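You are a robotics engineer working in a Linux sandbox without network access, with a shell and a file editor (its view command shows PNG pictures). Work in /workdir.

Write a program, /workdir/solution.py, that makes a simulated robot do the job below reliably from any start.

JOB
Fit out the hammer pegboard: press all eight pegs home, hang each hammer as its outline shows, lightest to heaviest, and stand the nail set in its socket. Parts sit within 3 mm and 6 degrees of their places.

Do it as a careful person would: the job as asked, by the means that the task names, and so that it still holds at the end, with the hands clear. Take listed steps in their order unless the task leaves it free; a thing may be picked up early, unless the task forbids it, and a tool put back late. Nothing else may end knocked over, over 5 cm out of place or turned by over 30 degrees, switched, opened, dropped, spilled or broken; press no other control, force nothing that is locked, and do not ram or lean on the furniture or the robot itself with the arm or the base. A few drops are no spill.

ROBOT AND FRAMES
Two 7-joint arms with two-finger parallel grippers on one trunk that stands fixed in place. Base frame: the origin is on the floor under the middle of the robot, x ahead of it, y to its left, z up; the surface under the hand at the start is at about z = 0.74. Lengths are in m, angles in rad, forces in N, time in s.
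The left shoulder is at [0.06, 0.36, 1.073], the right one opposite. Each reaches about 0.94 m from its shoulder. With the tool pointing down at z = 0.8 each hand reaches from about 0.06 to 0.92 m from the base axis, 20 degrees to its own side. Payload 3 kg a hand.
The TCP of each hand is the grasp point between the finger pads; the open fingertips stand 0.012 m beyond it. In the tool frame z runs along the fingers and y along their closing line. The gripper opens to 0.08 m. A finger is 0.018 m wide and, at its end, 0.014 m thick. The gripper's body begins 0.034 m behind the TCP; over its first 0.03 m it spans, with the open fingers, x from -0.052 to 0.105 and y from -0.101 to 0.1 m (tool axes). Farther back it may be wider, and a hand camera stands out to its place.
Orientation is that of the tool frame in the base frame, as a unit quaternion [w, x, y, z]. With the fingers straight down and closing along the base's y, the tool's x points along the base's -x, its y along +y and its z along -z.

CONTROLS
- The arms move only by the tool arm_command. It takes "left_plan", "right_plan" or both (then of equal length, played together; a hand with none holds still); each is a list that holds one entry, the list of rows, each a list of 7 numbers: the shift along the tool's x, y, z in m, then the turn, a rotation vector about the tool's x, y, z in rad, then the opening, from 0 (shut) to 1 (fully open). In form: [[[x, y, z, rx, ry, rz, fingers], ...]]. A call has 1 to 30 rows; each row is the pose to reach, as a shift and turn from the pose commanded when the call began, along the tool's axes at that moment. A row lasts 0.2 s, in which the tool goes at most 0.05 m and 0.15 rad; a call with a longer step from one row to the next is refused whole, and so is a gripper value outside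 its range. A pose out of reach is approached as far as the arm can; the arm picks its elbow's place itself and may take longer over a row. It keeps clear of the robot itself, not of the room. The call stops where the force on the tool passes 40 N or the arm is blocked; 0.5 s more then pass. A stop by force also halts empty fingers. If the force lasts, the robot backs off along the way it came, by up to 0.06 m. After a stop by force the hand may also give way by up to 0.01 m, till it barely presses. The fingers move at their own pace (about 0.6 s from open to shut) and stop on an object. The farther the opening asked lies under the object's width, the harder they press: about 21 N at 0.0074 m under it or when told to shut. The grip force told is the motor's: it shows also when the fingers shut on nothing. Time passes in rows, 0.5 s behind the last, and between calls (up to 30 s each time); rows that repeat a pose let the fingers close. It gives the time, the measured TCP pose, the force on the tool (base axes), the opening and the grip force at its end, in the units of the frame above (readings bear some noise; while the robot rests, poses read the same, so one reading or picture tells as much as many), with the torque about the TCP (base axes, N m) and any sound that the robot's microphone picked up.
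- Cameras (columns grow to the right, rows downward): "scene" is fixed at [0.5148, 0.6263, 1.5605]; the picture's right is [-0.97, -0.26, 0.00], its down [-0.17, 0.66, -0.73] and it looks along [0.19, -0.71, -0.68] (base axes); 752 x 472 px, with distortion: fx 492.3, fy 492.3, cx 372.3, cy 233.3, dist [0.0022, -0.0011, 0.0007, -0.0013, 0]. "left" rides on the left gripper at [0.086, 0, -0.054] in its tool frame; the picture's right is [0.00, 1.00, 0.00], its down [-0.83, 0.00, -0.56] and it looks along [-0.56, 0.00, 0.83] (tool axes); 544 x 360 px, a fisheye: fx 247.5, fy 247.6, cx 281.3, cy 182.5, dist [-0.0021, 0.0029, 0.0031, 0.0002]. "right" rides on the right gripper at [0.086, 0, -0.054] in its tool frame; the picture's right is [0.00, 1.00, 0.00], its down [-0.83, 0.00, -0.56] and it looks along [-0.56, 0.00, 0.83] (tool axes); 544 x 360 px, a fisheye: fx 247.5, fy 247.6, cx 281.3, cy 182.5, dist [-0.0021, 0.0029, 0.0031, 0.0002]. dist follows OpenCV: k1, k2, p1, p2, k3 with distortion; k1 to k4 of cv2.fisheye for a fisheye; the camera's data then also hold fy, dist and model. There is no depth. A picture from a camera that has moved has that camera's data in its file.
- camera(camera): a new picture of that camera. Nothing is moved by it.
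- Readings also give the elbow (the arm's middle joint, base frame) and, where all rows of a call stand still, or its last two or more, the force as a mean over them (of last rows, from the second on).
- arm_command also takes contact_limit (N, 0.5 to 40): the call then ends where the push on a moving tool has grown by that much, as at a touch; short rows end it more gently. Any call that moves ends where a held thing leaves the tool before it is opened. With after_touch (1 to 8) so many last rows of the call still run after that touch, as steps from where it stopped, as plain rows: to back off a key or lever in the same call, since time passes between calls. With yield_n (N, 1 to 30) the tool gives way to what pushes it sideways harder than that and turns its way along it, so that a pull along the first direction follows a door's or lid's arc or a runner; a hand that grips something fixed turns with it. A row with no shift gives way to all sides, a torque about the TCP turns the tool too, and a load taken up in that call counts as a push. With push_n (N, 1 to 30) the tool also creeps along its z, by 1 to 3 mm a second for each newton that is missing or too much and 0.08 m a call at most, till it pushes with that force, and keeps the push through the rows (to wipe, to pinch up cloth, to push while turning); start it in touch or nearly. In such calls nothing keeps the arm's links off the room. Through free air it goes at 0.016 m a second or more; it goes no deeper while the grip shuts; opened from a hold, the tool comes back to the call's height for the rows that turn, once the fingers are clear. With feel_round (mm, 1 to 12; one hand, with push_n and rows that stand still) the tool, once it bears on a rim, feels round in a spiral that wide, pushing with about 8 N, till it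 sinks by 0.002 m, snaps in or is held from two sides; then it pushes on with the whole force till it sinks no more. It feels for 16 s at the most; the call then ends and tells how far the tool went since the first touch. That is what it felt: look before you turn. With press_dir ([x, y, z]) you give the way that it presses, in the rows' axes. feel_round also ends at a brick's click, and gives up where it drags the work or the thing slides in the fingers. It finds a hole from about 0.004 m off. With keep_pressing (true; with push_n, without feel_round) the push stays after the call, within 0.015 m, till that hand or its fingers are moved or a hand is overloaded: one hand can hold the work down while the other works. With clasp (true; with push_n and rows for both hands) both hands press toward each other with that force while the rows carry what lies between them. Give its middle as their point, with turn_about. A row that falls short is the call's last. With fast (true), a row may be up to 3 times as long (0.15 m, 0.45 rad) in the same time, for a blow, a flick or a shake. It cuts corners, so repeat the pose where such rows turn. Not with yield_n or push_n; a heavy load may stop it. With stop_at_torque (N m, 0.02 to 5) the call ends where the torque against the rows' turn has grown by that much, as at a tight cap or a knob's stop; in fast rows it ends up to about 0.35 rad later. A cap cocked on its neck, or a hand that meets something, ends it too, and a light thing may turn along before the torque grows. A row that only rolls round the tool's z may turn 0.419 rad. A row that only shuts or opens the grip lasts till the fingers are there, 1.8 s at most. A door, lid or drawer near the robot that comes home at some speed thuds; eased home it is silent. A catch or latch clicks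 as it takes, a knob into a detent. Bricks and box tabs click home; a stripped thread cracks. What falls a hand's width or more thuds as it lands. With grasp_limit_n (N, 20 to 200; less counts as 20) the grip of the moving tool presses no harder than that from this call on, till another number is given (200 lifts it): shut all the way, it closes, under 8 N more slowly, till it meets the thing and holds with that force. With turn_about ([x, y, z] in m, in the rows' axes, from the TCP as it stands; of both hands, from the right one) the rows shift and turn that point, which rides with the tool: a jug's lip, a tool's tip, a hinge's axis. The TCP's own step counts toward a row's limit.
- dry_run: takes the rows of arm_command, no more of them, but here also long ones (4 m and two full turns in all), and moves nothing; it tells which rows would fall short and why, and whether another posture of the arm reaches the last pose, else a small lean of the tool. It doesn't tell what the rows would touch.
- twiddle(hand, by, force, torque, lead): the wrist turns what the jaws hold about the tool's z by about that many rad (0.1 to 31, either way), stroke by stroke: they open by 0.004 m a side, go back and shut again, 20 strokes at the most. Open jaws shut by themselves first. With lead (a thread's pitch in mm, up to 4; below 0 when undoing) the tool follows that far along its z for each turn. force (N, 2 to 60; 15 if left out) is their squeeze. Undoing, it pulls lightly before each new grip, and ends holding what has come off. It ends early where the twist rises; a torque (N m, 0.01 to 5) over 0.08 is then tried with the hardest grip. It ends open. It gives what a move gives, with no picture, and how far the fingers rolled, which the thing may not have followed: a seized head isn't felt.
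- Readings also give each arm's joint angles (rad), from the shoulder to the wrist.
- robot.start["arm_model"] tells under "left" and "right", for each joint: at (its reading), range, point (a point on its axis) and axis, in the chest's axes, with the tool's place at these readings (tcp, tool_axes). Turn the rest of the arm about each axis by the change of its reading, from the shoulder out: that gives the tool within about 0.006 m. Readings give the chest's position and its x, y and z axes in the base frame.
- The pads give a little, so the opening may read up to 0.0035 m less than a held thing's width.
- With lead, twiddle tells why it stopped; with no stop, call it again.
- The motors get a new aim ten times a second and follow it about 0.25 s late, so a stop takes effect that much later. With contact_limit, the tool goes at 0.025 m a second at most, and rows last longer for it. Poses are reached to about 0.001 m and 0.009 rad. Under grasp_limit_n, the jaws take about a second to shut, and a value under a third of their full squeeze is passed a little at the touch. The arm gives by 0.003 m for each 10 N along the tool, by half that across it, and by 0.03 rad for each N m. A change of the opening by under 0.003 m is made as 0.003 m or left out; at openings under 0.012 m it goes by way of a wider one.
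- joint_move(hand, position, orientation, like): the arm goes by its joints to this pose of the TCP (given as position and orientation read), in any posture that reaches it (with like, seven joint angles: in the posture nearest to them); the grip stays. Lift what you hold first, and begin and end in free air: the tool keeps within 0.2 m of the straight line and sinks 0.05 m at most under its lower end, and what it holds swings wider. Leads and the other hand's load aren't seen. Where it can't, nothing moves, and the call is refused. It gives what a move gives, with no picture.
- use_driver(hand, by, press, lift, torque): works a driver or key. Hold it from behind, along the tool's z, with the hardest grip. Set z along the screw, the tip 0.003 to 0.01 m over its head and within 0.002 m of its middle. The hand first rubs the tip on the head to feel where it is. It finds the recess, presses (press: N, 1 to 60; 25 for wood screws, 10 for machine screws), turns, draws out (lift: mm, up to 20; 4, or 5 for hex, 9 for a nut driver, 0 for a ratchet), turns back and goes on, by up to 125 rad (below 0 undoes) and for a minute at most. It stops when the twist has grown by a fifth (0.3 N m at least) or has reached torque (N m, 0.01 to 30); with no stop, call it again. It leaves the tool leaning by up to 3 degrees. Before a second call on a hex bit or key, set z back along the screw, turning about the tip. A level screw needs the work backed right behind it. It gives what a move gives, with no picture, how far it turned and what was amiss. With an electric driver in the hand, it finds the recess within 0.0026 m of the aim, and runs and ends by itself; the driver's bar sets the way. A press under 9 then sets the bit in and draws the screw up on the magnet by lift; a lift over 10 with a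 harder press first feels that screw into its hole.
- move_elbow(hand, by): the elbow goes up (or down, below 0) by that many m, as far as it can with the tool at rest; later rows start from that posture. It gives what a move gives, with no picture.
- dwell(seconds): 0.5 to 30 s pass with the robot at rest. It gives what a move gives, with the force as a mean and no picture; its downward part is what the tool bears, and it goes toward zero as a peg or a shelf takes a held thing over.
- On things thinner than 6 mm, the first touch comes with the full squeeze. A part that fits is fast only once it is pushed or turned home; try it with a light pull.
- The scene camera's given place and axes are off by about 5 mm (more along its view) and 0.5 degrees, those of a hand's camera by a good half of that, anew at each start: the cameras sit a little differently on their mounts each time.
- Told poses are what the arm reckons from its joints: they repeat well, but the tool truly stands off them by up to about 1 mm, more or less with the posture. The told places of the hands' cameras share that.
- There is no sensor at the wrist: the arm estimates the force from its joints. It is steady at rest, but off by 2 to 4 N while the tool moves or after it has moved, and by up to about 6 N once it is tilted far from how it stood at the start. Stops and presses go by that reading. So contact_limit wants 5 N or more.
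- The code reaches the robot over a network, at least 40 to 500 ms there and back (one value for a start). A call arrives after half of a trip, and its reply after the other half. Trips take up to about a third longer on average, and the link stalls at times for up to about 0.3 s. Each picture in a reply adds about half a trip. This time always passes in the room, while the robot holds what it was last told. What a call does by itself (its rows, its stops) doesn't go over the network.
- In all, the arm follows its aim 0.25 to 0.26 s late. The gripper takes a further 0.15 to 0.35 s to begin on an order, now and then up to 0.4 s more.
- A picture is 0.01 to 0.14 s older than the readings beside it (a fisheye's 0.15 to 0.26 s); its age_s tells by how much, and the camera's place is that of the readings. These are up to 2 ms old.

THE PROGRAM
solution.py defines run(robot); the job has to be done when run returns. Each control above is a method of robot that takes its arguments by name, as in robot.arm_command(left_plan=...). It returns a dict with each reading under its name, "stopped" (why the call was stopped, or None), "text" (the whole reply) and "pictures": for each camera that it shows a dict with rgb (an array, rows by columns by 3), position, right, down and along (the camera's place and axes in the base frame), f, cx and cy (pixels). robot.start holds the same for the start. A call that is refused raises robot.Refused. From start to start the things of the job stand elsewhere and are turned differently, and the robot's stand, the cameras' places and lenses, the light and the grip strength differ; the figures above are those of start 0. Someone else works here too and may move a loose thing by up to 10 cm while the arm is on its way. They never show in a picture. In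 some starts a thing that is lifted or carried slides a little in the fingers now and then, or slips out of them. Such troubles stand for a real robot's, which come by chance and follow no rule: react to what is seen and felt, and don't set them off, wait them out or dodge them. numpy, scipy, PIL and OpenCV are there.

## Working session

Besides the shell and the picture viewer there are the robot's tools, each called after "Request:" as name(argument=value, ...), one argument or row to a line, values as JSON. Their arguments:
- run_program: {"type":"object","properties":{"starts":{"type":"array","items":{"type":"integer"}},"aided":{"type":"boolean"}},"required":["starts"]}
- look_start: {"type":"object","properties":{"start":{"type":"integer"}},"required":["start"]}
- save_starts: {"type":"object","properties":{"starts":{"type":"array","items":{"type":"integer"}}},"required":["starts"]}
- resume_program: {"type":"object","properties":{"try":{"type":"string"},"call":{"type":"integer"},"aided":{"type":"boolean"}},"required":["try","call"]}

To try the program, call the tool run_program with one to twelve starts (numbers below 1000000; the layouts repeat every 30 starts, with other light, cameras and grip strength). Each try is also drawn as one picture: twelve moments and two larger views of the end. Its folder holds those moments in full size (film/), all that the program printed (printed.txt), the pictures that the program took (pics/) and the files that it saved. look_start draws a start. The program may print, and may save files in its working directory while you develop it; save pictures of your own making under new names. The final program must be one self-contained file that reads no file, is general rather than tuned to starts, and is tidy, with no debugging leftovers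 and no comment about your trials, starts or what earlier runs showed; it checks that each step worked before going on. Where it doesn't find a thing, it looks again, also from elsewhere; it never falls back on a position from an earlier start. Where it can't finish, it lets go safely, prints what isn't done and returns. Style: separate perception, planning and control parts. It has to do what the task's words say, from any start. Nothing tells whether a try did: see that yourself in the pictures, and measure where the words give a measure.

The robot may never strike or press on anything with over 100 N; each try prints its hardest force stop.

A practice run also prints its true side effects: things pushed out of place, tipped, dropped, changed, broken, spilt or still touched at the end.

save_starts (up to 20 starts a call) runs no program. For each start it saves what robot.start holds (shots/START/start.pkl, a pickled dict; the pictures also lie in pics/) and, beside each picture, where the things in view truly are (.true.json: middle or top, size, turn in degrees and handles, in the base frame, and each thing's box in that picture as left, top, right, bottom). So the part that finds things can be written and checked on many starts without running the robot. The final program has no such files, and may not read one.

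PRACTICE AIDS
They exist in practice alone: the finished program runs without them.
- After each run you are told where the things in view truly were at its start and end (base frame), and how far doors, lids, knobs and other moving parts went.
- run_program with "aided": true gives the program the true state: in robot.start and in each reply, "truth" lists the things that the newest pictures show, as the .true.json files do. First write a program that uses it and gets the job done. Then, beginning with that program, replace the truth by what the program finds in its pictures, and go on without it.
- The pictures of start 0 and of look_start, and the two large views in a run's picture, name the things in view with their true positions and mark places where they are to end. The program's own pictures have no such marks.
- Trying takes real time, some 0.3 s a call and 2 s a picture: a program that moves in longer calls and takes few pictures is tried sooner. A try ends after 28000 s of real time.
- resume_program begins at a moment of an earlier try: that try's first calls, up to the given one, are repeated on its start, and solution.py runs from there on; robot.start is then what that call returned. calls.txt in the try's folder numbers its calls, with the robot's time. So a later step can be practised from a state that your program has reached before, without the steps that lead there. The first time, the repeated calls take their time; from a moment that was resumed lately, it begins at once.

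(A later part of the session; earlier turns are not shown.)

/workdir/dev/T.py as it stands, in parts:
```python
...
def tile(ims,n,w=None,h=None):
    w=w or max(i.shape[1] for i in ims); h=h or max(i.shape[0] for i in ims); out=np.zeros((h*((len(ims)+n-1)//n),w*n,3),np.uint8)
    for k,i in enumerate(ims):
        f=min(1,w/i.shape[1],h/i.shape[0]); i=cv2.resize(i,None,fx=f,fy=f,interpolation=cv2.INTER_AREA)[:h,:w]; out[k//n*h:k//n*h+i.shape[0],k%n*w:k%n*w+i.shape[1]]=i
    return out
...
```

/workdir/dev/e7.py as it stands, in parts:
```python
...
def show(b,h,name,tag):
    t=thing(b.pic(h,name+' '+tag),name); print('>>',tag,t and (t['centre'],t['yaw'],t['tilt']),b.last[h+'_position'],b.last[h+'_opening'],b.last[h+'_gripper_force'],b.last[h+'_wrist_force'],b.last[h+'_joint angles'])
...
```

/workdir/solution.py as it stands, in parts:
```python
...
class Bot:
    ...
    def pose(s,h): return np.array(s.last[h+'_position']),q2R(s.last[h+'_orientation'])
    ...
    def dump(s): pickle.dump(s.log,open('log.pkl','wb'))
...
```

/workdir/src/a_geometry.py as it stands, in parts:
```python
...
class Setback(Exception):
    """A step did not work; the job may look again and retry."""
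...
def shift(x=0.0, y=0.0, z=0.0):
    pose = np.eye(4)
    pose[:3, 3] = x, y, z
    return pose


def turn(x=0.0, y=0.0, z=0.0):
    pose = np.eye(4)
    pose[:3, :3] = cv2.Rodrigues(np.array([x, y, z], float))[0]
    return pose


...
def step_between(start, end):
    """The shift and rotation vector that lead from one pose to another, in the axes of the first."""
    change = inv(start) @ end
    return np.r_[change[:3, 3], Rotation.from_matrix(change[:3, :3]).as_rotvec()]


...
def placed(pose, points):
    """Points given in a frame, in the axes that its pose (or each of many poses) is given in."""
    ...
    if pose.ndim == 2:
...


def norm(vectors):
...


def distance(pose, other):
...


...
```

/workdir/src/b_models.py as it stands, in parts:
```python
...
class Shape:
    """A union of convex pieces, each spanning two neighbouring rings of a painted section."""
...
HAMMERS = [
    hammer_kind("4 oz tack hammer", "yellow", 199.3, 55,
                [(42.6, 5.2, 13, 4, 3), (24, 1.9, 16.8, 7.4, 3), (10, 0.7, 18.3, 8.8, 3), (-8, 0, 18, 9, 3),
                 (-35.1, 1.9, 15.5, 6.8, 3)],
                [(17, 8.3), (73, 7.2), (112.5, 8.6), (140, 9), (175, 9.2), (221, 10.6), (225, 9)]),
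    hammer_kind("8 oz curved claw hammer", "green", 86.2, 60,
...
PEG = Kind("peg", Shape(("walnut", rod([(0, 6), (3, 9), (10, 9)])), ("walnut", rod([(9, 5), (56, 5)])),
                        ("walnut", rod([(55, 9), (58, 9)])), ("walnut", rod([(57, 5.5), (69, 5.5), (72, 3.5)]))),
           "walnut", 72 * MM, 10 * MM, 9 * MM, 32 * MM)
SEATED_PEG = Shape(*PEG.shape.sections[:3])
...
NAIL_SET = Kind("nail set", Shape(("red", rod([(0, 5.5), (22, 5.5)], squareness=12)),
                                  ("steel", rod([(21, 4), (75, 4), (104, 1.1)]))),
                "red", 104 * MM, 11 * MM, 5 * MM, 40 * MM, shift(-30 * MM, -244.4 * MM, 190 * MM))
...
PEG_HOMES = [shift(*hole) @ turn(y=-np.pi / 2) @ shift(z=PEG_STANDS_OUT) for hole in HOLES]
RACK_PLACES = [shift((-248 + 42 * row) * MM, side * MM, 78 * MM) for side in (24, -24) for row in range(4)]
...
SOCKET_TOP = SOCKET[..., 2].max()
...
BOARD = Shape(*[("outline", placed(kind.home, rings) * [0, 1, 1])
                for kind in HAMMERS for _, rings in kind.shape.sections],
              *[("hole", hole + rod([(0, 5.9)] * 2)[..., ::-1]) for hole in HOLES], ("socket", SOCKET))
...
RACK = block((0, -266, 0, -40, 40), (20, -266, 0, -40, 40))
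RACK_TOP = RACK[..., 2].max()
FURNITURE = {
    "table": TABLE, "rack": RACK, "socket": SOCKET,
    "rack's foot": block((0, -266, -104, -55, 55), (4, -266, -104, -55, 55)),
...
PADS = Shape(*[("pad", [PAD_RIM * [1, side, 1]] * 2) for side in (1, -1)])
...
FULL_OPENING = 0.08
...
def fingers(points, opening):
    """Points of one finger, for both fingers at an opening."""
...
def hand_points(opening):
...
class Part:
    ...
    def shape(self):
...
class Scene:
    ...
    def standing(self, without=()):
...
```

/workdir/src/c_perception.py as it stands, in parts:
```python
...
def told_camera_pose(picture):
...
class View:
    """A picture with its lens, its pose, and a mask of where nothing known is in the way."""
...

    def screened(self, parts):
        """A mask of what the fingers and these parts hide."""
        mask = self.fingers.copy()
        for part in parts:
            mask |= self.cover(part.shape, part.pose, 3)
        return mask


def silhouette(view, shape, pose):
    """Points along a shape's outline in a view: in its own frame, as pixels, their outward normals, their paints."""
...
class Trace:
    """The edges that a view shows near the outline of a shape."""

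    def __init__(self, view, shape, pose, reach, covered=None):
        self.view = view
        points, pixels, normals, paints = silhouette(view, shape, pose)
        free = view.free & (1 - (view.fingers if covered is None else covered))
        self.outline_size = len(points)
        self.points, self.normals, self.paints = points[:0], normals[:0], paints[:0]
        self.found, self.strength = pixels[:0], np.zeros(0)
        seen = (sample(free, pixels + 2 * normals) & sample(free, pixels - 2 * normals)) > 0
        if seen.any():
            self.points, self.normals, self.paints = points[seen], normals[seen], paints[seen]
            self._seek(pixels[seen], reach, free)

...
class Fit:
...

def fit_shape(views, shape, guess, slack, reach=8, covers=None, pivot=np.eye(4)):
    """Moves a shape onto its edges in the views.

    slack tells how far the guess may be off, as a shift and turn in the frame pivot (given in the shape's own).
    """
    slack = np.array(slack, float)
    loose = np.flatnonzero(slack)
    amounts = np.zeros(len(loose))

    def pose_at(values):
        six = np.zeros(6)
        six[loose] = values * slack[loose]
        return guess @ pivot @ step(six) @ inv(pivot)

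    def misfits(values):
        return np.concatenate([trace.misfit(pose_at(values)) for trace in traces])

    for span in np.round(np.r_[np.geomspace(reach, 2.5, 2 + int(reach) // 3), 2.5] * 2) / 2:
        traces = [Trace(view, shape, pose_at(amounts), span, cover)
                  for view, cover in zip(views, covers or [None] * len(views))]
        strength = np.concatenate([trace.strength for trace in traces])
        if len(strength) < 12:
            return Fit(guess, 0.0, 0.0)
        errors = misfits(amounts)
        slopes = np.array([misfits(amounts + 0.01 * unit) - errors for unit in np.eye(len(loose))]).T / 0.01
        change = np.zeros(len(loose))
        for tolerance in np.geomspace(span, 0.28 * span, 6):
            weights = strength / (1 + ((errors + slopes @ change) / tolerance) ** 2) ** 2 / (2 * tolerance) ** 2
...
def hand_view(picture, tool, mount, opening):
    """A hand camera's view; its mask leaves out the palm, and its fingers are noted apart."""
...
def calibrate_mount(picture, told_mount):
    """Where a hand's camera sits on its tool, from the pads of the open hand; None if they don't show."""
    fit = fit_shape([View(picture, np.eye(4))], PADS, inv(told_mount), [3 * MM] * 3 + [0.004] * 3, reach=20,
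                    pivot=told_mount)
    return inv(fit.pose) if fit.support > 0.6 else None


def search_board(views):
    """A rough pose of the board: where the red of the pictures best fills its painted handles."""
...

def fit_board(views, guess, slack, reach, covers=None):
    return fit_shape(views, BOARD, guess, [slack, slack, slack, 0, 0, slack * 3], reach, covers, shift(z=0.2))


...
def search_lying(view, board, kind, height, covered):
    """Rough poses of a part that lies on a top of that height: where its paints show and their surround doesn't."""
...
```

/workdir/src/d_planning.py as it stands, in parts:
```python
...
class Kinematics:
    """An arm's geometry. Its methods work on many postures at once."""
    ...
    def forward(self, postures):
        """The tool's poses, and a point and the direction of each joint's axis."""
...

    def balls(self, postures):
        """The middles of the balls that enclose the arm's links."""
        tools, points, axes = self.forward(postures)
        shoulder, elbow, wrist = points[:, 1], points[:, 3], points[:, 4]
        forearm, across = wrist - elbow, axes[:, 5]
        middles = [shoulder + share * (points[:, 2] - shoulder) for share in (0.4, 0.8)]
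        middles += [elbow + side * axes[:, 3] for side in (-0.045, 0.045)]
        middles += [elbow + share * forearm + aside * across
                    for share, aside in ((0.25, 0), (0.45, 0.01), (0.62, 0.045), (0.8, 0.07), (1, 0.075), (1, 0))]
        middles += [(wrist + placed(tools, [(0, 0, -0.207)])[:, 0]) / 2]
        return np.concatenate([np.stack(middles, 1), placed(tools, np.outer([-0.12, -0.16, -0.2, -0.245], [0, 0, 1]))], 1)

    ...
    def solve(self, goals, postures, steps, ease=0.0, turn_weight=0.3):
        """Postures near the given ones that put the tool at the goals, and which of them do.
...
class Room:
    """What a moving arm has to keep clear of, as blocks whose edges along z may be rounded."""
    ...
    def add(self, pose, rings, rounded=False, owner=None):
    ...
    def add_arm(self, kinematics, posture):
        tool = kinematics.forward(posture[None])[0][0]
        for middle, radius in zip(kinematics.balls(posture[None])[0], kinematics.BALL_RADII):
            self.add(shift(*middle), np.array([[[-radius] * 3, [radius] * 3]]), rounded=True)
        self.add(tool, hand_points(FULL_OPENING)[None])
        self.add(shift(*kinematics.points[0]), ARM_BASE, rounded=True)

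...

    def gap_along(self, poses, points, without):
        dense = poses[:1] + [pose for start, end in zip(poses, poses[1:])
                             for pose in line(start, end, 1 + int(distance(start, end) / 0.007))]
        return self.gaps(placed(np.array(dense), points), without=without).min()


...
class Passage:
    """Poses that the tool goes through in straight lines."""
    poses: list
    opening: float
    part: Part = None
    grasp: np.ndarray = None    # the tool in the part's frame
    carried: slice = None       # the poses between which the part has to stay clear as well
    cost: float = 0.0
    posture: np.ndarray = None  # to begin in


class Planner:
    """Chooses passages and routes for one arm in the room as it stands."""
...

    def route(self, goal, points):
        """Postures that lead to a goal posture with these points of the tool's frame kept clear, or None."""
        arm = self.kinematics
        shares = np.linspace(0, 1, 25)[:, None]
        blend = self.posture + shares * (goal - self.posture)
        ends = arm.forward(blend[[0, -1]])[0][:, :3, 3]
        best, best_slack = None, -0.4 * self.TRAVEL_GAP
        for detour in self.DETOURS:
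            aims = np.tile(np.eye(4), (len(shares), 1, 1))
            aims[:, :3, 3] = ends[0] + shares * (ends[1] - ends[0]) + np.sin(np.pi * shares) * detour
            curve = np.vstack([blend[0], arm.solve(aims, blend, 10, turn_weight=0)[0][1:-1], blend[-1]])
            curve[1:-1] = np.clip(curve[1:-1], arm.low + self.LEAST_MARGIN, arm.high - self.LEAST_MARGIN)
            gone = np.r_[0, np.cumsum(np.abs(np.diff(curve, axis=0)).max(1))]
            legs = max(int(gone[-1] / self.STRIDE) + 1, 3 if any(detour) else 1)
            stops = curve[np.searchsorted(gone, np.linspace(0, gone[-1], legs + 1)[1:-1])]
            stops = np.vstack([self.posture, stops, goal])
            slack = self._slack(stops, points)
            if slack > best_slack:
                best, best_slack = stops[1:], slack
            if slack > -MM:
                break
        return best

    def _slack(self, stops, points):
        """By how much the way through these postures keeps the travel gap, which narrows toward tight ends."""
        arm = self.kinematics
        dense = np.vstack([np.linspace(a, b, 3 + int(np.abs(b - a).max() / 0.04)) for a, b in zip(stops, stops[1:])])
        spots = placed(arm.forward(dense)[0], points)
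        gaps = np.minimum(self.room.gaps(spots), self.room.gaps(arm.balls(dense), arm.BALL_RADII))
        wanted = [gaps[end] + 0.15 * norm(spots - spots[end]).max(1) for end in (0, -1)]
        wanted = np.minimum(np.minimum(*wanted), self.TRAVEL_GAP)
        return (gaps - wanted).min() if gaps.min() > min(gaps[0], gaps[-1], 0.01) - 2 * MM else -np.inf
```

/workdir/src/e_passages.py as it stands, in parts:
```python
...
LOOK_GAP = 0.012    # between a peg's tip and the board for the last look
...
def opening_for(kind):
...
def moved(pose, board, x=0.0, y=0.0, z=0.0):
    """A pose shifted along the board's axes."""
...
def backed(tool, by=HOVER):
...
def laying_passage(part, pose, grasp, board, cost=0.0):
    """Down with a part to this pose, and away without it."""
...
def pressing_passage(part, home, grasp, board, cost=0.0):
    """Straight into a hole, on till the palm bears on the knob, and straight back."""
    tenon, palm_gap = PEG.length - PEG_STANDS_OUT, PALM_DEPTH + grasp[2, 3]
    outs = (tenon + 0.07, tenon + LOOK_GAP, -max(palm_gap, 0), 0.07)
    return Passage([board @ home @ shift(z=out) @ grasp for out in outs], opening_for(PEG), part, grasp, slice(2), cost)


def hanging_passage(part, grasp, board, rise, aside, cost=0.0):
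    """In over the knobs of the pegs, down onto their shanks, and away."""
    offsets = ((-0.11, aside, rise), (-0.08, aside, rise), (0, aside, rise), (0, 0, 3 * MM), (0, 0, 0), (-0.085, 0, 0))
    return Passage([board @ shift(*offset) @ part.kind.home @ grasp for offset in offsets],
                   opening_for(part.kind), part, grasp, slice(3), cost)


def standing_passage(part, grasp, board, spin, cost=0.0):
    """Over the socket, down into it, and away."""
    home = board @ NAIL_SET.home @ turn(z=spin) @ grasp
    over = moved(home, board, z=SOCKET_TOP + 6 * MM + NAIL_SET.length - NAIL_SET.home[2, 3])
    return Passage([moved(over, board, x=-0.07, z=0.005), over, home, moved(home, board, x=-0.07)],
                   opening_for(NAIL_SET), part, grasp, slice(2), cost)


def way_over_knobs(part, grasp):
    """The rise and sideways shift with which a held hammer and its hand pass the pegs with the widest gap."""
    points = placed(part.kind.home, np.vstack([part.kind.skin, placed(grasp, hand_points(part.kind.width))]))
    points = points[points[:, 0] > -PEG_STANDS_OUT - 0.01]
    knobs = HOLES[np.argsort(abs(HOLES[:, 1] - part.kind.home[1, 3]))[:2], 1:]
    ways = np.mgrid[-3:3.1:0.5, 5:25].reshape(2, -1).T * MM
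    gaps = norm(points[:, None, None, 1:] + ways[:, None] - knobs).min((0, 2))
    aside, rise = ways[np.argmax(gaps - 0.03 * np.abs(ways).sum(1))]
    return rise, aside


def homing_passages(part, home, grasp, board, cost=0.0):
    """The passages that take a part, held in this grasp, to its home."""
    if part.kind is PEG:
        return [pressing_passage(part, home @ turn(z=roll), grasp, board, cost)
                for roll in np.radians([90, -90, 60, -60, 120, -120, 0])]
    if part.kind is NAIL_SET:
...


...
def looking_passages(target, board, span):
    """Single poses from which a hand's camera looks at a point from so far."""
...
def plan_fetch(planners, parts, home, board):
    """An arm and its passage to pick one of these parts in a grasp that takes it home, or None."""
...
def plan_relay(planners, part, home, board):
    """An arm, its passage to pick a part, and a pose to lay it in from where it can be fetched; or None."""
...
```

```bash
cd /workdir; python3 - <<'EOF'
p='/workdir/src/d_planning.py'; s=open(p).read()
a=s.index("    def route(self"); b=s.index("    def _slack(")
s=s[:a]+'''    def route(self, goal, points):
        """Postures that lead to a goal posture with these points of the tool's frame kept clear, or None.

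        The first of them is reached by a straight line, and so is the goal from the last.
        """
        start, end = self.roomy(self.posture, points), self.roomy(goal, points)
        stops = self._between(start, end, points)
        if stops is None:
            halves = self._between(start, self.kinematics.zero, points), self._between(self.kinematics.zero, end, points)
            if halves[0] is not None and halves[1] is not None:
                stops = np.vstack([halves[0], halves[1][1:]])
        return stops

    def roomy(self, posture, points):
        """A posture at the end of a short straight way that leaves the travel gap, or as much of it as can be had."""
        arm = self.kinematics
        tool = arm.pose(posture)
        ways = [(0, 0, 0)] + [length * np.array(way) for length in (0.025, 0.05, 0.08)
                              for way in ((-1, 0, 0), (0, 0, 1), (-0.7, 0, 0.7), -tool[:3, 2])]
        goals = np.array([shift(*way) @ tool for way in ways])
        postures, reached = arm.solve(goals, np.tile(posture, (len(ways), 1)), 6)
        reached &= self.room.gaps(arm.balls(postures), arm.BALL_RADII) > 0.01
        gaps = self.room.gaps(placed(goals, points))
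        for index in np.argsort(0.03 * norm(ways) - np.minimum(gaps, self.TRAVEL_GAP)):
            if index == 0:
                return posture
            if reached[index] and self.room.gap_along([tool, goals[index]], points) > min(gaps[0], 0.005) - MM:
                return postures[index]

    def _between(self, start, end, points):
        """Stops on a blend of two postures that is bent to take the tool along a line or an arc."""
        arm = self.kinematics
        shares = np.linspace(0, 1, 25)[:, None]
        blend = start + shares * (end - start)
        ends = arm.forward(blend[[0, -1]])[0][:, :3, 3]
        best, best_slack = None, -0.4 * self.TRAVEL_GAP
        for detour in self.DETOURS:
            aims = np.tile(np.eye(4), (len(shares), 1, 1))
            aims[:, :3, 3] = ends[0] + shares * (ends[1] - ends[0]) + np.sin(np.pi * shares) * detour
            curve = np.clip(arm.solve(aims, blend, 10, turn_weight=0)[0], arm.low + 0.05, arm.high - 0.05)
            gone = np.r_[0, np.cumsum(np.abs(np.diff(curve, axis=0)).max(1))]
            legs = max(int(gone[-1] / self.STRIDE) + 1, 3 if any(detour) else 1)
            stops = np.vstack([start, curve[np.searchsorted(gone, np.linspace(0, gone[-1], legs + 1)[1:-1])], end])
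            slack = self._slack(stops, points)
            if slack > best_slack:
                best, best_slack = stops, slack
            if slack > -MM:
                break
        return best

'''+s[b:]
s=s.replace("def gap_along(self, poses, points, without):","def gap_along(self, poses, points, without=None):")
s=s.replace('''    def balls(self, postures):''','''    def pose(self, posture):
        return self.forward(posture[None])[0][0]

    def balls(self, postures):''')
s=s.replace('''        tool = kinematics.forward(posture[None])[0][0]
''','').replace("self.add(tool, hand_points(FULL_OPENING)[None])","self.add(kinematics.pose(posture), hand_points(FULL_OPENING)[None])")
s=s.replace('''    cost: float = 0.0
    posture: np.ndarray = None  # to begin in''','''    cost: float = 0.0
    goal: np.ndarray = None     # where it leaves the part, in the board's frame
    posture: np.ndarray = None  # to begin in''')
open(p,'w').write(s)

p='/workdir/src/e_passages.py'; s=open(p).read()
s=s.replace("for out in outs], opening_for(PEG), part, grasp, slice(2), cost)","for out in outs],\n                   opening_for(PEG), part, grasp, slice(2), cost, home)")
s=s.replace("opening_for(part.kind), part, grasp, slice(3), cost)","opening_for(part.kind), part, grasp, slice(3), cost, part.kind.home)")
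s=s.replace('''def hanging_passage(part, grasp, board, rise, aside, cost=0.0):
    """In over the knobs of the pegs, down onto their shanks, and away."""
''','''def hanging_passage(part, home, grasp, board, cost=0.0):
    """In over the knobs of the pegs, down onto their shanks, and away."""
    rise, aside = way_over_knobs(part, grasp)
''').replace("board @ shift(*offset) @ part.kind.home @ grasp for offset","board @ shift(*offset) @ home @ grasp for offset").replace("slice(3), cost, part.kind.home)","slice(3), cost, home)")
a=s.index("def standing_passage"); b=s.index("def way_over_knobs")
s=s[:a]+'''def standing_passage(part, home, grasp, board, cost=0.0):
    """Over the socket, down into it, and away."""
    tool = board @ home @ grasp
    over = moved(tool, board, z=SOCKET_TOP + 6 * MM + NAIL_SET.length - home[2, 3])
    return Passage([moved(over, board, x=-0.07, z=0.005), over, tool, moved(tool, board, x=-0.07)],
                   opening_for(NAIL_SET), part, grasp, slice(2), cost, home)


'''+s[b:]
s=s.replace("return [standing_passage(part, grasp, board, spin, cost + abs(spin)) for spin in (0, 0.4, 0.8, -0.4)]","return [standing_passage(part, home @ turn(z=spin), grasp, board, cost + abs(spin))\n                for spin in (0, 0.4, 0.8, -0.4)]")
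s=s.replace("return [hanging_passage(part, grasp, board, *way_over_knobs(part, grasp), cost)]","return [hanging_passage(part, home, grasp, board, cost)]")
open(p,'w').write(s)

p='/workdir/src/c_perception.py'; s=open(p).read()
s=s.replace('''    def screened(self, parts):
        """A mask of what the fingers and these parts hide."""
        mask = self.fingers.copy()
        for part in parts:
            mask |= self.cover(part.shape, part.pose, 3)
        return mask''','''    def screened(self, parts):
        """A mask of what the hand, the thing in it and these parts hide."""
        mask = self.fingers.copy()
        for part in parts:
            mask |= self.cover(part.shape, part.pose, 3)
        return mask

    def range_to(self, shape, pose):
        return norm(placed(pose, shape.points.mean(0)) - self.pose[:3, 3])''')
s=s.replace("def __init__(self, view, shape, pose, reach, covered=None):","def __init__(self, view, shape, covered, pose, reach):")
s=s.replace("free = view.free & (1 - (view.fingers if covered is None else covered))","free = np.uint8(view.free > covered)")
s=s.replace('''def fit_shape(views, shape, guess, slack, reach=8, covers=None, pivot=np.eye(4)):
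    """Moves a shape onto its edges in the views.

    slack tells how far the guess may be off, as a shift and turn in the frame pivot (given in the shape's own).
    """''','''def fit_shape(sights, guess, slack, reach, pivot=np.eye(4)):
    """Moves a rigid thing onto its edges; a sight is a view, a shape of the thing, and a mask of what hides that.

    slack tells how far the guess may be off, as a shift and turn in the frame pivot (given in the thing's own).
    """''')
s=s.replace('''        traces = [Trace(view, shape, pose_at(amounts), span, cover)
                  for view, cover in zip(views, covers or [None] * len(views))]''','''        traces = [Trace(*sight, pose_at(amounts), span) for sight in sights]''')
s=s.replace('''    fit = fit_shape([View(picture, np.eye(4))], PADS, inv(told_mount), [3 * MM] * 3 + [0.004] * 3, reach=20,
                    pivot=told_mount)
    return inv(fit.pose) if fit.support > 0.6 else None''','''    fit = fit_shape([(View(picture, np.eye(4)), PADS, 0)], inv(told_mount), [3 * MM] * 3 + [0.004] * 3, 20, told_mount)
    return inv(fit.pose) if fit.support > 0.6 else told_mount''')
s=s.replace('''from the pads of the open hand; None if they don't show."""''','''from the pads of the open hand if they show."""''')
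s=s.replace('''def fit_board(views, guess, slack, reach, covers=None):
    return fit_shape(views, BOARD, guess, [slack, slack, slack, 0, 0, slack * 3], reach, covers, shift(z=0.2))
''','''def fit_board(views, scene, slack, reach):
    """Fits the board's face together with the pegs that are seated in it."""
    pegs = [part for part in scene.standing() if part.seated]
    others = scene.standing(pegs)
    sights = [(view, BOARD, view.screened(pegs + others)) for view in views]
    if pegs:
        row = Shape(*[(paint, placed(peg.home, rings)) for peg in pegs for paint, rings in SEATED_PEG.sections])
        sights += [(view, row, view.screened(others)) for view in views]
    return fit_shape(sights, scene.board, [slack, slack, slack, 0, 0, slack * 2], reach, shift(z=0.2))
''')
s+='''

def best_fit(sights, guesses, slack, reach, pivot=np.eye(4)):
    """The fit from the first guess that leaves no doubt, else the best from all."""
    best = Fit(guesses[0], 0.0, 0.0)
    for guess in guesses:
        fit = fit_shape(sights, guess, slack, reach, pivot)
        best = max(best, fit, key=lambda fit: fit.support * (fit.visible > 0.15))
        if best.support > 0.72:
            break
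    return best


def sights_of(views, scene, part, pose):
    """A part in the views, hidden by the hand and by the parts that are nearer."""
    return [(view, part.shape, view.screened([
        other for other in scene.standing([part])
        if view.range_to(other.shape, other.pose) < view.range_to(part.shape, pose)])) for view in views]


def fit_resting(views, scene, part, guesses, reach):
    """Fits a part that stands or lies on a top."""
    upright = guesses[0][2, 2] > 0.9
    slack = [0.005, 0.005, 0.001, 0, 0, 0] if upright else [0.0015, 0.01, 0.01, 0.06, 0.02, 0]
    return best_fit(sights_of(views, scene, part, guesses[0]), guesses, slack, reach, shift(z=-part.kind.length / 2))


def search_resting(views, scene, part):
    """The best fit of a part that may lie anywhere on the bench."""
    heights = (0, CRADLE_RISE if part.kind is NAIL_SET else RACK_TOP)
    guesses = [guess for height in heights for view in views
               for guess in search_lying(view, scene.board, part.kind, height, view.fingers)]
    fits = [fit_resting(views, scene, part, [guess], 6) for guess in guesses]
    return max(fits, key=lambda fit: fit.support * (fit.visible > 0.3), default=Fit(None, 0.0, 0.0))


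def fit_held(view, tool, kind, grasp):
    """Fits a part between the pads, where it can have slid and pivoted."""
    slides = [(0, 0), (0, 5), (0, -5), (0, 10), (0, -10), (4, 0), (-4, 0), (0, 16), (0, -16)]
    guesses = [tool @ inv(grasp) @ shift(x * MM, 0, z * MM) for x, z in slides]
    covered = 0 if abs(grasp[2, 2]) > 0.9 else view.fingers
    slack = [0.002, 0.0005, 0.004, 0.005, 0.04, 0.02 * (kind in HAMMERS)]
    return best_fit([(view, kind.shape, covered)], guesses, slack, 10, shift(*grasp[:3, 3]))


def fit_placed(view, scene, part, pose):
    """Fits a part that should be at home with this pose."""
    if part.kind is PEG:
        guesses, slack = [pose @ shift(z=out * MM) for out in (0, 4, 8)], [0.0005, 0.0005, 0.004, 0.01, 0.01, 0]
    else:
        guesses, slack = [pose, pose @ shift(x=-0.008)], [0.004, 0.004, 0.004, 0.05, 0.03, 0.03]
    return best_fit(sights_of([view], scene, part, pose), guesses, slack, 8)
'''
open(p,'w').write(s)
p='/workdir/src/b_models.py'; s=open(p).read()
s=s.replace("RACK_TOP = RACK[..., 2].max()\n","RACK_TOP = RACK[..., 2].max()\nCRADLE_RISE = 11 * MM\n")
open(p,'w').write(s)
EOF
cat > src/f_control.py <<'EOF'


# ======================================================================================
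# Control
# ======================================================================================

class Arm:
    """One arm with its hand and its camera."""

    TOUCH = 9.0
    MOST_ROWS = 30

    def __init__(self, robot, side):
        self.robot, self.side = robot, side
        self.kinematics = Kinematics(robot.start["arm_model"][side], robot.start["chest position"])
        self._note(robot.start)
        self.fingers = min(self.opening / FULL_OPENING, 1.0)
        self.part = self.grasp = None
        picture = robot.start["pictures"][side]
        self.mount = calibrate_mount(picture, inv(self.pose) @ told_camera_pose(picture))
        self.first_view = hand_view(picture, self.pose, self.mount, self.opening)

    def _note(self, reply):
        """Keeps this arm's readings; tells why the call was stopped, if it was."""
        self.pose = shift(*reply[f"{self.side}_position"])
        self.pose[:3, :3] = Rotation.from_quat(np.roll(reply[f"{self.side}_orientation"], -1)).as_matrix()
        self.posture = np.array(reply[f"{self.side}_joint angles"])
        self.opening = reply[f"{self.side}_opening"]
        self.force = np.array(reply[f"{self.side}_wrist_force"])
        return reply.get("stopped")

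    def _play(self, steps, **options):
        rows = [[float(value) for value in (*six, self.fingers)] for six in steps]
        try:
            return self._note(self.robot.arm_command(**{f"{self.side}_plan": [rows]}, **options))
        except self.robot.Refused as refusal:
            raise Setback(f"the {self.side} arm refused a move: {refusal}")

    def _steps(self, whole, pace):
        count = min(int(max(norm(whole[:3]) / pace, norm(whole[3:]) / 0.07)) + 1, self.MOST_ROWS)
        return np.linspace(0, 1, count + 1)[1:, None] * whole

    def glide(self, goal, pace=0.02):
        """Goes straight to a pose through free air."""
        stopped = self._play(self._steps(step_between(self.pose, goal), pace))
        if stopped or distance(self.pose, goal) > 4 * MM:
            raise Setback(f"the {self.side} hand fell short of its aim ({stopped})")

    def align(self, goal):
        """Goes to a pose as exactly as the arm can."""
        for _ in range(3):
            self.glide(goal, 0.01)
            if distance(self.pose, goal) < 0.6 * MM:
                break

    def feel(self, goal, pace=0.003):
        """Goes straight toward a pose till it touches something; tells how far it stayed short."""
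        self._play(self._steps(step_between(self.pose, goal), pace), contact_limit=self.TOUCH)
        return distance(self.pose, goal)

    def press(self, direction, force, **options):
        """Bears on something along a direction of the base frame."""
        way = [float(value) for value in direction @ self.pose[:3, :3]]
        return self._play(np.zeros((5, 6)), push_n=force, press_dir=way, **options)

    def swing(self, posture):
        """Goes by the joints to a posture."""
        goal = self.kinematics.pose(posture)
        orientation = np.roll(Rotation.from_matrix(goal[:3, :3]).as_quat(), 1)
        try:
            stopped = self._note(self.robot.joint_move(hand=self.side, position=goal[:3, 3].tolist(),
                                                       orientation=orientation.tolist(), like=posture.tolist()))
        except self.robot.Refused as refusal:
            raise Setback(f"the {self.side} arm refused a move: {refusal}")
        if stopped:
            raise Setback(f"the {self.side} arm was stopped on its way ({stopped})")

    def open(self, opening):
        self.part = self.grasp = None
        if abs(opening / FULL_OPENING - self.fingers) > 0.01:
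            self.fingers = opening / FULL_OPENING
            self._play(np.zeros((3, 6)))

    def shut(self):
        self.fingers = 0.0
        self._play(np.zeros((5, 6)))

    def holds(self, kind):
        return self.fingers == 0 and abs(self.opening - kind.width) < 0.3 * kind.width + MM

    def look(self):
        self._note(self.robot.dwell(seconds=0.5))
        picture = self.robot.camera(camera=self.side)["pictures"][self.side]
        return hand_view(picture, self.pose, self.mount, self.opening)

    def points(self):
        """The hand and its load, in the tool's frame."""
        load = [placed(inv(self.grasp), self.part.kind.skin)] if self.part else []
        return np.vstack([hand_points(self.opening)] + load)
EOF
cat > src/g_job.py <<'EOF'


# ======================================================================================
# The job
# ======================================================================================

class Job:
    TRIES = 6
    SEEN = 0.5            # least support of a fit that is believed
    PRESS_FORCE = 27

    def __init__(self, robot):
        self.robot = robot
        self.arms = [Arm(robot, side) for side in ("left", "right")]
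        self.rests = {arm: self.rest_posture(arm) for arm in self.arms}
        self.pegs = [Part(PEG) for _ in PEG_HOMES]
        self.tools = [Part(kind) for kind in HAMMERS + [NAIL_SET]]
        self.scene = Scene(None, self.pegs + self.tools)

    @staticmethod
    def rest_posture(arm):
        rest = shift(0.35, 0.5 * np.sign(arm.kinematics.points[0, 1]), 1.2) @ turn(y=np.pi)
        return arm.kinematics.solve(rest[None], arm.posture[None], 30, ease=0.6)[0][0]

    def run(self):
        self.survey()
        homes = PEG_HOMES[::-1] if self.scene.board[1, 3] > 0 else PEG_HOMES
        for home in homes:
            self.attempt("peg", self.press_peg, home)
        for part in self.tools[:-1]:
            self.attempt(part.kind.name, self.hang, part)
        self.attempt("nail set", self.stand, self.tools[-1])
        for arm in self.arms:
            self.park(arm)

    def attempt(self, title, action, *arguments):
        for _ in range(self.TRIES):
            try:
                action(*arguments)
                return True
            except Setback as setback:
                print(f"{title}: {setback}")
                raise
        return False

    # ---- Looking

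    def survey(self):
        """Finds the board and the parts, first from where the hands start and then from nearer."""
        views = [arm.first_view for arm in self.arms]
        self.scene.board = search_board(views)
        self.scene.board = fit_board(views, self.scene, 0.012, 10).pose
        for peg, place in zip(self.pegs, RACK_PLACES):
            peg.pose = self.scene.board @ place
        for part in self.tools:
            fit = search_resting(views, self.scene, part)
            part.pose = fit.pose if fit.support > self.SEEN else None
        views = [self.look_at(arm, (-0.1, side * 0.14, 0.07), 0.3) for arm, side in zip(self.arms, (1, -1))]
        self.scene.board = fit_board(views, self.scene, 0.005, 8).pose
        for peg, place in zip(self.pegs, RACK_PLACES):
            peg.pose = self.scene.board @ place
        for part in self.tools:
            self.locate(views, part)

    def look_at(self, arm, target, span):
        passage = self.planner(arm).best(looking_passages(placed(self.scene.board, target), self.scene.board, span))
        if passage is None:
            raise Setback("no pose to look from")
        self.travel(arm, passage)
        return arm.look()

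    def locate(self, views, part):
        """Renews the pose of a loose part: near where it was, else anywhere. Tells whether it was seen."""
        fit = Fit(None, 0.0, 0.0) if part.pose is None else fit_resting(views, self.scene, part, [part.pose], 12)
        if fit.support < self.SEEN:
            fit = search_resting(views, self.scene, part)
        if fit.support >= self.SEEN:
            part.pose = fit.pose
        return fit.support >= self.SEEN

    def check_grasp(self, arm):
        """Looks at the held part and renews its place in the hand; returns the view with that part masked."""
        view, part = arm.look(), arm.part
        if not arm.holds(part.kind):
            raise Setback("it is not in the hand")
        fit = fit_held(view, arm.pose, part.kind, arm.grasp)
        if fit.support < self.SEEN:
            raise Setback("it doesn't show in the hand as it should")
        arm.grasp = inv(fit.pose) @ arm.pose
        view.fingers |= view.cover(part.shape, fit.pose, 4)
        return view

    def board_in(self, view):
        """The board as a hand's camera has it, which cancels what that camera is off by."""
        fit = fit_board([view], self.scene, 0.003, 8)
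        if fit.support < self.SEEN:
            raise Setback("the board doesn't show as it should")
        return fit.pose

    def placed_in(self, view, part):
        """Where a part that should be at home is, in the board's frame."""
        board = self.board_in(view)
        fit = fit_placed(view, self.scene, part, board @ part.home)
        if fit.support < self.SEEN:
            raise Setback("it doesn't show at its place")
        return inv(board) @ fit.pose

    # ---- Getting about

    def other(self, arm):
        return self.arms[arm is self.arms[0]]

    def planner(self, arm, other_parked=True):
        room, other = Room(self.scene), self.other(arm)
        room.add_arm(other.kinematics, self.rests[other] if other_parked else other.posture)
        return Planner(arm.kinematics, arm.posture, room)

    def planners(self):
        return {arm: self.planner(arm) for arm in self.arms}

    def go(self, arm, posture):
        stops = self.planner(arm, other_parked=False).route(posture, arm.points())
        if stops is None:
            raise Setback(f"no clear way for the {arm.side} arm")
        if distance(arm.pose, arm.kinematics.pose(stops[0])) > 0.01:
            arm.glide(arm.kinematics.pose(stops[0]))
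        for stop in stops[1:]:
            arm.swing(stop)

    def park(self, arm):
        if norm(arm.posture - self.rests[arm]) > 0.3:
            self.go(arm, self.rests[arm])

    def travel(self, arm, passage):
        """Takes an arm to the start of a passage, with the other one out of its way."""
        self.park(self.other(arm))
        self.go(arm, passage.posture)
        if distance(arm.pose, passage.poses[0]) > 0.005:
            arm.glide(passage.poses[0])

    # ---- Handling

    def pick(self, arm, passage):
        part, expected = passage.part, passage.part.pose
        arm.open(passage.opening)
        self.travel(arm, passage)
        if not self.locate([arm.look()], part):
            raise Setback("it is not where it was")
        change = step_between(expected, part.pose)
        if norm(change[:3]) > 0.012 or norm(change[3:]) > 0.1:
            raise Setback("it has been moved")
        _, grip, *lifts = [part.pose @ inv(expected) @ pose for pose in passage.poses]
        arm.align(backed(grip, 0.035))
        if arm.feel(grip, 0.005) > 3 * MM:
            arm.glide(backed(grip))
            raise Setback("the fingers met something on their way down")
        arm.shut()
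        if not arm.holds(part.kind):
            arm.open(passage.opening)
            arm.glide(backed(grip))
            raise Setback("the fingers didn't close on it")
        arm.part, arm.grasp, part.pose = part, passage.grasp, None
        for lift in lifts:
            arm.glide(lift, 0.008)

    def lay(self, arm, pose):
        part = arm.part
        passage = self.planner(arm).best([laying_passage(part, pose, arm.grasp, self.scene.board)])
        if passage is None:
            raise Setback("no way to lay it down")
        self.travel(arm, passage)
        self.check_grasp(arm)
        _, near, down, away = laying_passage(part, pose, arm.grasp, self.scene.board).poses
        arm.glide(near, 0.01)
        arm.feel(down, 0.001)
        part.pose = arm.pose @ inv(arm.grasp)
        arm.open(passage.opening)
        arm.glide(away)

    def fetch(self, parts, home):
        """Gets one of these parts into a hand that can take it home, and that hand to the start of the way there."""
        plan = plan_fetch(self.planners(), parts, home, self.scene.board)
        if plan is None and parts[0].kind in HAMMERS:
            relay = plan_relay(self.planners(), parts[0], home, self.scene.board)
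            if relay:
                self.pick(*relay[:2])
                self.lay(relay[0], relay[2])
                plan = plan_fetch(self.planners(), parts, home, self.scene.board)
        if plan is None:
            raise Setback("no grasp takes it home")
        arm = plan[0]
        self.pick(*plan)
        passage = self.planner(arm).best(homing_passages(arm.part, home, arm.grasp, self.scene.board))
        if passage is None:
            raise Setback("no way home in this grasp")
        self.travel(arm, passage)
        return arm, passage

    def release(self, arm, passage):
        """Lets go of a part at its home, draws back and tells where it then is, in the board's frame."""
        part = arm.part
        arm.open(passage.opening)
        part.home, part.pose, part.seated = passage.goal, self.scene.board @ passage.goal, part.kind is PEG
        arm.glide(shift(*(passage.poses[-1] - passage.poses[-2])[:3, 3]) @ arm.pose, 0.01)
        return self.placed_in(arm.look(), part)

    def press_peg(self, home):
        arm, passage = self.fetch([peg for peg in self.pegs if peg.home is None], home)
        arm.glide(passage.poses[1])
        board = self.board_in(self.check_grasp(arm))
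        passage = pressing_passage(arm.part, passage.goal, arm.grasp, board)
        arm.align(moved(passage.poses[1], board, x=LOOK_GAP - 4 * MM))
        arm.feel(passage.poses[2], 0.002)
        if placed(inv(board) @ arm.pose @ inv(arm.grasp), (0, 0, -PEG.length))[0] < 4 * MM:
            arm.press(board[:3, 0], 12, feel_round=4)
        arm.press(board[:3, 0], self.PRESS_FORCE)
        self.release(arm, passage)

    def hang(self, part):
        arm, passage = self.fetch([part], part.kind.home)
        arm.glide(passage.poses[1])
        board = self.board_in(self.check_grasp(arm))
        passage = hanging_passage(part, passage.goal, arm.grasp, board)
        _, before, inside, over, home, _ = passage.poses
        arm.align(before)
        if arm.feel(inside, 0.005) > 4 * MM:
            arm.glide(before)
            raise Setback("it met a peg on its way in")
        arm.align(over)
        arm.feel(home, 0.001)
        self.release(arm, passage)

    def stand(self, part):
        arm, passage = self.fetch([part], part.kind.home)
        arm.glide(passage.poses[1])
        board = self.board_in(self.check_grasp(arm))
        passage = standing_passage(part, passage.goal, arm.grasp, board)
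        arm.align(passage.poses[1])
        arm.feel(moved(passage.poses[2], board, z=-0.02), 0.002)
        self.release(arm, passage)


def run(robot):
    Job(robot).run()
EOF
cat > dev/hook.py <<'EOF'


# ---------------- dev hook ----------------
import pickle, time, traceback
np.set_printoptions(precision=1, suppress=True, linewidth=200)
LOG = []; STATE = {'truth': None, 't': 0, 'job': None, 'n': 0}
class Spy:
    def __init__(s, r): s.r = r; s.start = r.start; s.Refused = r.Refused
    def __getattr__(s, name):
        def call(**kw):
            rep = getattr(s.r, name)(**kw); STATE['n'] += 1
            if rep.get('truth') and name == 'camera': STATE['truth'] = rep['truth']
            STATE['t'] = rep.get('t', STATE['t'])
            LOG.append((name, kw, {k: v for k, v in rep.items() if k != 'arm_model'}))
            h = kw.get('hand') or ('left' if 'left_plan' in kw else 'right' if 'right_plan' in kw else None)
            snd = [l for l in rep.get('text', '').split('\n') if 'sound' in l or 'microph' in l or 'heard' in l]
            if h:
                x = {k: v for k, v in kw.items() if k in ('contact_limit', 'push_n', 'feel_round')}
                e = '' if name != 'joint_move' else ' dq %.2f' % np.abs(np.array(kw['like']) - rep[h + '_joint angles']).max()
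                print(f"  #{STATE['n']} t={STATE['t']:.0f} {name[:5]} {h[0]} {np.array(rep[h+'_position'])*1000} F{rep[h+'_wrist_force']} o{rep[h+'_opening']*1000:.1f} {x or ''}{e} {(rep['stopped'] or '')[:150]} {snd or ''}")
            elif snd: print('  sound', snd)
            return rep
        return call
def truth_pose(kind, near):
    key = {'walnut': 'peg', 'red': 'nail set'}.get(kind.badge, kind.badge)
    P = kind.shape.points; c = (P.min(0) + P.max(0)) / 2; mine = placed(near, c)
    T = [t for t in STATE['truth'] or [] if key in t['name'] and 'board' not in t['name']]
    if not T: return ''
    t = min(T, key=lambda t: norm(np.array(t['centre']) - mine))
    return f"err {(mine - t['centre'])*1000} truth {np.array(t['centre'])*1000} yaw {t['yaw']} tilt {t['tilt']}"
def wrap(name, show):
    f = globals()[name]
    def g(*a, **k):
        t = time.process_time(); r = f(*a, **k); print(f'{name} {show(r, *a)} ({time.process_time()-t:.1f}s)'); return r
    globals()[name] = g
fs = lambda f: f's={f.support:.2f} v={f.visible:.2f}'
wrap('fit_board', lambda f, *a: f'{fs(f)} {f.pose[:3,3]*1000} yaw {np.degrees(f.pose[1,0]):.2f}')
wrap('search_resting', lambda f, v, sc, p: f'{p.kind.badge} {fs(f)} ' + (truth_pose(p.kind, f.pose) if f.pose is not None else ''))
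wrap('fit_held', lambda f, v, tool, k, g: f'{k.badge} {fs(f)} moved {step_between(tool@inv(g)@shift(*g[:3,3]), f.pose@shift(*g[:3,3]))*[1e3,1e3,1e3,57.3,57.3,57.3]} {truth_pose(k, f.pose)}')
wrap('fit_placed', lambda f, v, sc, p, pose: f'{p.kind.badge} {fs(f)} off {step_between(pose, f.pose)*[1e3,1e3,1e3,57.3,57.3,57.3]} {truth_pose(p.kind, f.pose)}')
wrap('plan_fetch', lambda r, *a: r and f'{r[0].side} {r[1].part.kind.badge} cost {r[1].cost:.2f}')
wrap('plan_relay', lambda r, *a: r and f'{r[0].side} cost {r[1].cost:.2f}')
_locate = Job.locate
def locate(self, views, part):
    old = part.pose; r = _locate(self, views, part)
    print('locate', part.kind.badge, r, '' if old is None or part.pose is None else step_between(old, part.pose)*[1e3,1e3,1e3,57.3,57.3,57.3], '' if part.pose is None else truth_pose(part.kind, part.pose)); return r
Job.locate = locate
_run = run
def run(robot):
    STATE['truth'] = robot.start.get('truth')
    try: _run(Spy(robot))
    except Exception: traceback.print_exc(file=__import__('sys').stdout)
    pickle.dump((robot.start, LOG), open('log.pkl', 'wb'))
    print('calls', STATE['n'], 't', STATE['t'], 'cpu', time.process_time())
EOF
cat > dev/mk.sh <<'EOF'
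#!/bin/sh
cd /workdir; cat src/[a-z]_*.py > solution.py
[ "$1" = final ] || cat dev/hook.py >> solution.py
python3 -m py_compile solution.py && wc -l solution.py
EOF
chmod +x dev/mk.sh; dev/mk.sh; OMP_NUM_THREADS=1 python3 dev/q3.py 23 16
```

```text
1443 solution.py
23: r0.6/0.5 r0.5/0.4 r0.7/0.3 r0.5/0.3 l0.6/0.6 l0.6/0.5 l1.4/0.5 l0.8/1.8 | yellow l1.0/0.8 | green relay r1.1 [-140.    0.] l0.9/1.0 | black l1.1/1.2 | white l1.5/1.1 | red r0.8/1.6 26s
16: r0.6/0.5 r0.6/0.4 r0.7/0.4 l0.5/0.4 l0.7/0.6 l0.8/0.6 l1.9/1.1 l0.9/1.6 | yellow l1.6/0.9 | green relay r1.3 [-140.    0.] l0.9/1.0 | black l1.1/1.3 | white relay l1.3 [-140.    0.] r0.9/0.9 | red r0.8/1.6 30s
```

Request:
run_program(
  starts=[3],
  aided=true,
)

```text
start 3: the program ran to its end; ended at 79 s after 37 calls; force stops 0; side effects: none; picture: runs/012_start3/film.png
truly, at the start (base frame, m): yellow tack hammer middle [0.665, -0.128, 0.748], turned -97.0 degrees; green curved claw hammer middle [0.704, -0.27, 0.751], turned -94.0 degrees; black straight claw hammer middle [0.674, 0.234, 0.752], turned -94.0 degrees; white cross peen hammer middle [0.655, 0.098, 0.753], turned -88.0 degrees; nail set middle [0.684, -0.384, 0.756], turned -90.0 degrees; hammer peg middle [0.622, 0.009, 0.782], turned -90.0 degrees; hammer peg middle [0.622, -0.039, 0.782], turned -90.0 degrees; hammer peg middle [0.664, 0.009, 0.782], turned -90.0 degrees; hammer peg middle [0.664, -0.039, 0.782], turned -90.0 degrees; hammer peg middle [0.706, 0.009, 0.782], turned -90.0 degrees; hammer peg middle [0.706, -0.039, 0.782], turned -90.0 degrees; hammer peg middle [0.748, 0.009, 0.782], turned -90.0 degrees; hammer peg middle [0.748, -0.039, 0.782], turned -90.0 degrees
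truly, at the end (base frame, m): yellow tack hammer middle [0.665, -0.128, 0.748], turned -97.0 degrees; green curved claw hammer middle [0.704, -0.27, 0.751], turned -94.0 degrees; black straight claw hammer middle [0.674, 0.234, 0.752], turned -94.0 degrees; white cross peen hammer middle [0.655, 0.098, 0.753], turned -88.0 degrees; nail set middle [0.684, -0.384, 0.756], turned -90.0 degrees; hammer peg middle [0.622, 0.009, 0.782], turned -90.0 degrees; hammer peg middle [0.848, 0.207, 1.008], turned -91.0 degrees; hammer peg middle [0.664, 0.009, 0.782], turned -90.0 degrees; hammer peg middle [0.664, -0.039, 0.782], turned -90.0 degrees; hammer peg middle [0.706, 0.009, 0.782], turned -90.0 degrees; hammer peg middle [0.706, -0.039, 0.782], turned -90.0 degrees; hammer peg middle [0.748, 0.009, 0.782], turned -90.0 degrees; hammer peg middle [0.748, -0.039, 0.782], turned -90.0 degrees
 #23 t=54 joint l [627.6  22.4 935. ] F[-2.4, -0.5, -0.5] o9.2  dq 0.02  
  #24 t=55 joint l [649.2  84.1 979.7] F[-3.0, -2.0, 2.4] o9.2  dq 0.03  
  #25 t=57 joint l [ 693.4  145.4 1000.6] F[-2.0, -1.2, 1.9] o9.2  dq 0.04  
  #26 t=59 joint l [ 754.5  206.7 1005.3] F[-1.5, -2.1, 0.8] o9.2  dq 0.05  
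  #27 t=60 arm_c l [ 813.2  205.9 1004.5] F[-2.2, -1.4, 1.6] o9.2   
fit_held walnut s=0.93 v=0.85 moved [-0.1  0.  -0.3  0.2  1.  -0. ] err [ 1.4  0.4 -0.3] truth [ 820.  206. 1005.] yaw -90.0 tilt 90 (0.1s)
fit_board s=0.97 v=0.24 [870.9 -14.7 741. ] yaw -0.14 (0.1s)
  #30 t=62 arm_c l [ 823.   207.2 1007.4] F[-3.1, -0.3, 3.3] o9.2   
  #31 t=63 arm_c l [ 823.9  206.  1007.6] F[-3.2, 0.2, 2.6] o9.2   
  #32 t=64 arm_c l [ 822.7  205.8 1006.6] F[-2.6, -0.6, 2.6] o9.2   
  #33 t=66 arm_c l [ 827.1  206.7 1006.7] F[-3.1, -1.4, 2.2] o9.2 {'contact_limit': 9.0} stopped in row 5 (left hand): the force on the tool changed by as much as was asked; the commanded pose now lies on the row's line, as far along as th 
  #34 t=73 arm_c l [ 835.6  207.9 1009. ] F[-1.5, -2.8, 1.7] o9.2 {'push_n': 12, 'feel_round': 4} stopped in row 5 (left hand): it sank and bears again, or is held from two sides; the commanded pose is now the measured one 
  #35 t=74 arm_c l [ 841.1  207.5 1008.9] F[-18.0, -0.8, 4.9] o9.2 {'push_n': 27}  ['heard: snap']
  #36 t=77 arm_c l [ 841.1  207.5 1008.9] F[-1.8, -1.6, 3.5] o26.2   
  #37 t=79 arm_c l [ 770.9  208.5 1009.5] F[0.0, -1.3, 2.2] o26.2   
peg: the left hand fell short of its aim (None)
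Traceback (most recent call last):
  File "solution.py", line 1440, in run
    try: _run(Spy(robot))
         ~~~~^^^^^^^^^^^^
  File "solution.py", line 1389, in run
    Job(robot).run()
    ~~~~~~~~~~~~~~^^
  File "solution.py", line 1174, in run
    self.attempt("peg", self.press_peg, home)
    ~~~~~~~~~~~~^^^^^^^^^^^^^^^^^^^^^^^^^^^^^
  File "solution.py", line 1184, in attempt
    action(*arguments)
    ~~~~~~^^^^^^^^^^^^
  File "solution.py", line 1362, in press_peg
    self.release(arm, passage)
    ~~~~~~~~~~~~^^^^^^^^^^^^^^
  File "solution.py", line 1349, in release
    arm.glide(shift(*(passage.poses[-1] - passage.poses[-2])[:3, 3]) @ arm.pose, 0.01)
    ~~~~~~~~~^^^^^^^^^^^^^^^^^^^^^^^^^^^^^^^^^^^^^^^^^^^^^^^^^^^^^^^^^^^^^^^^^^^^^^^^^
  File "solution.py", line 1093, in glide
    raise Setback(f"the {self.side} hand fell short of its aim ({stopped})")
<run_path>.Setback: the left hand fell short of its aim (None)
calls 37 t 78.9 cpu 16.08641276
```

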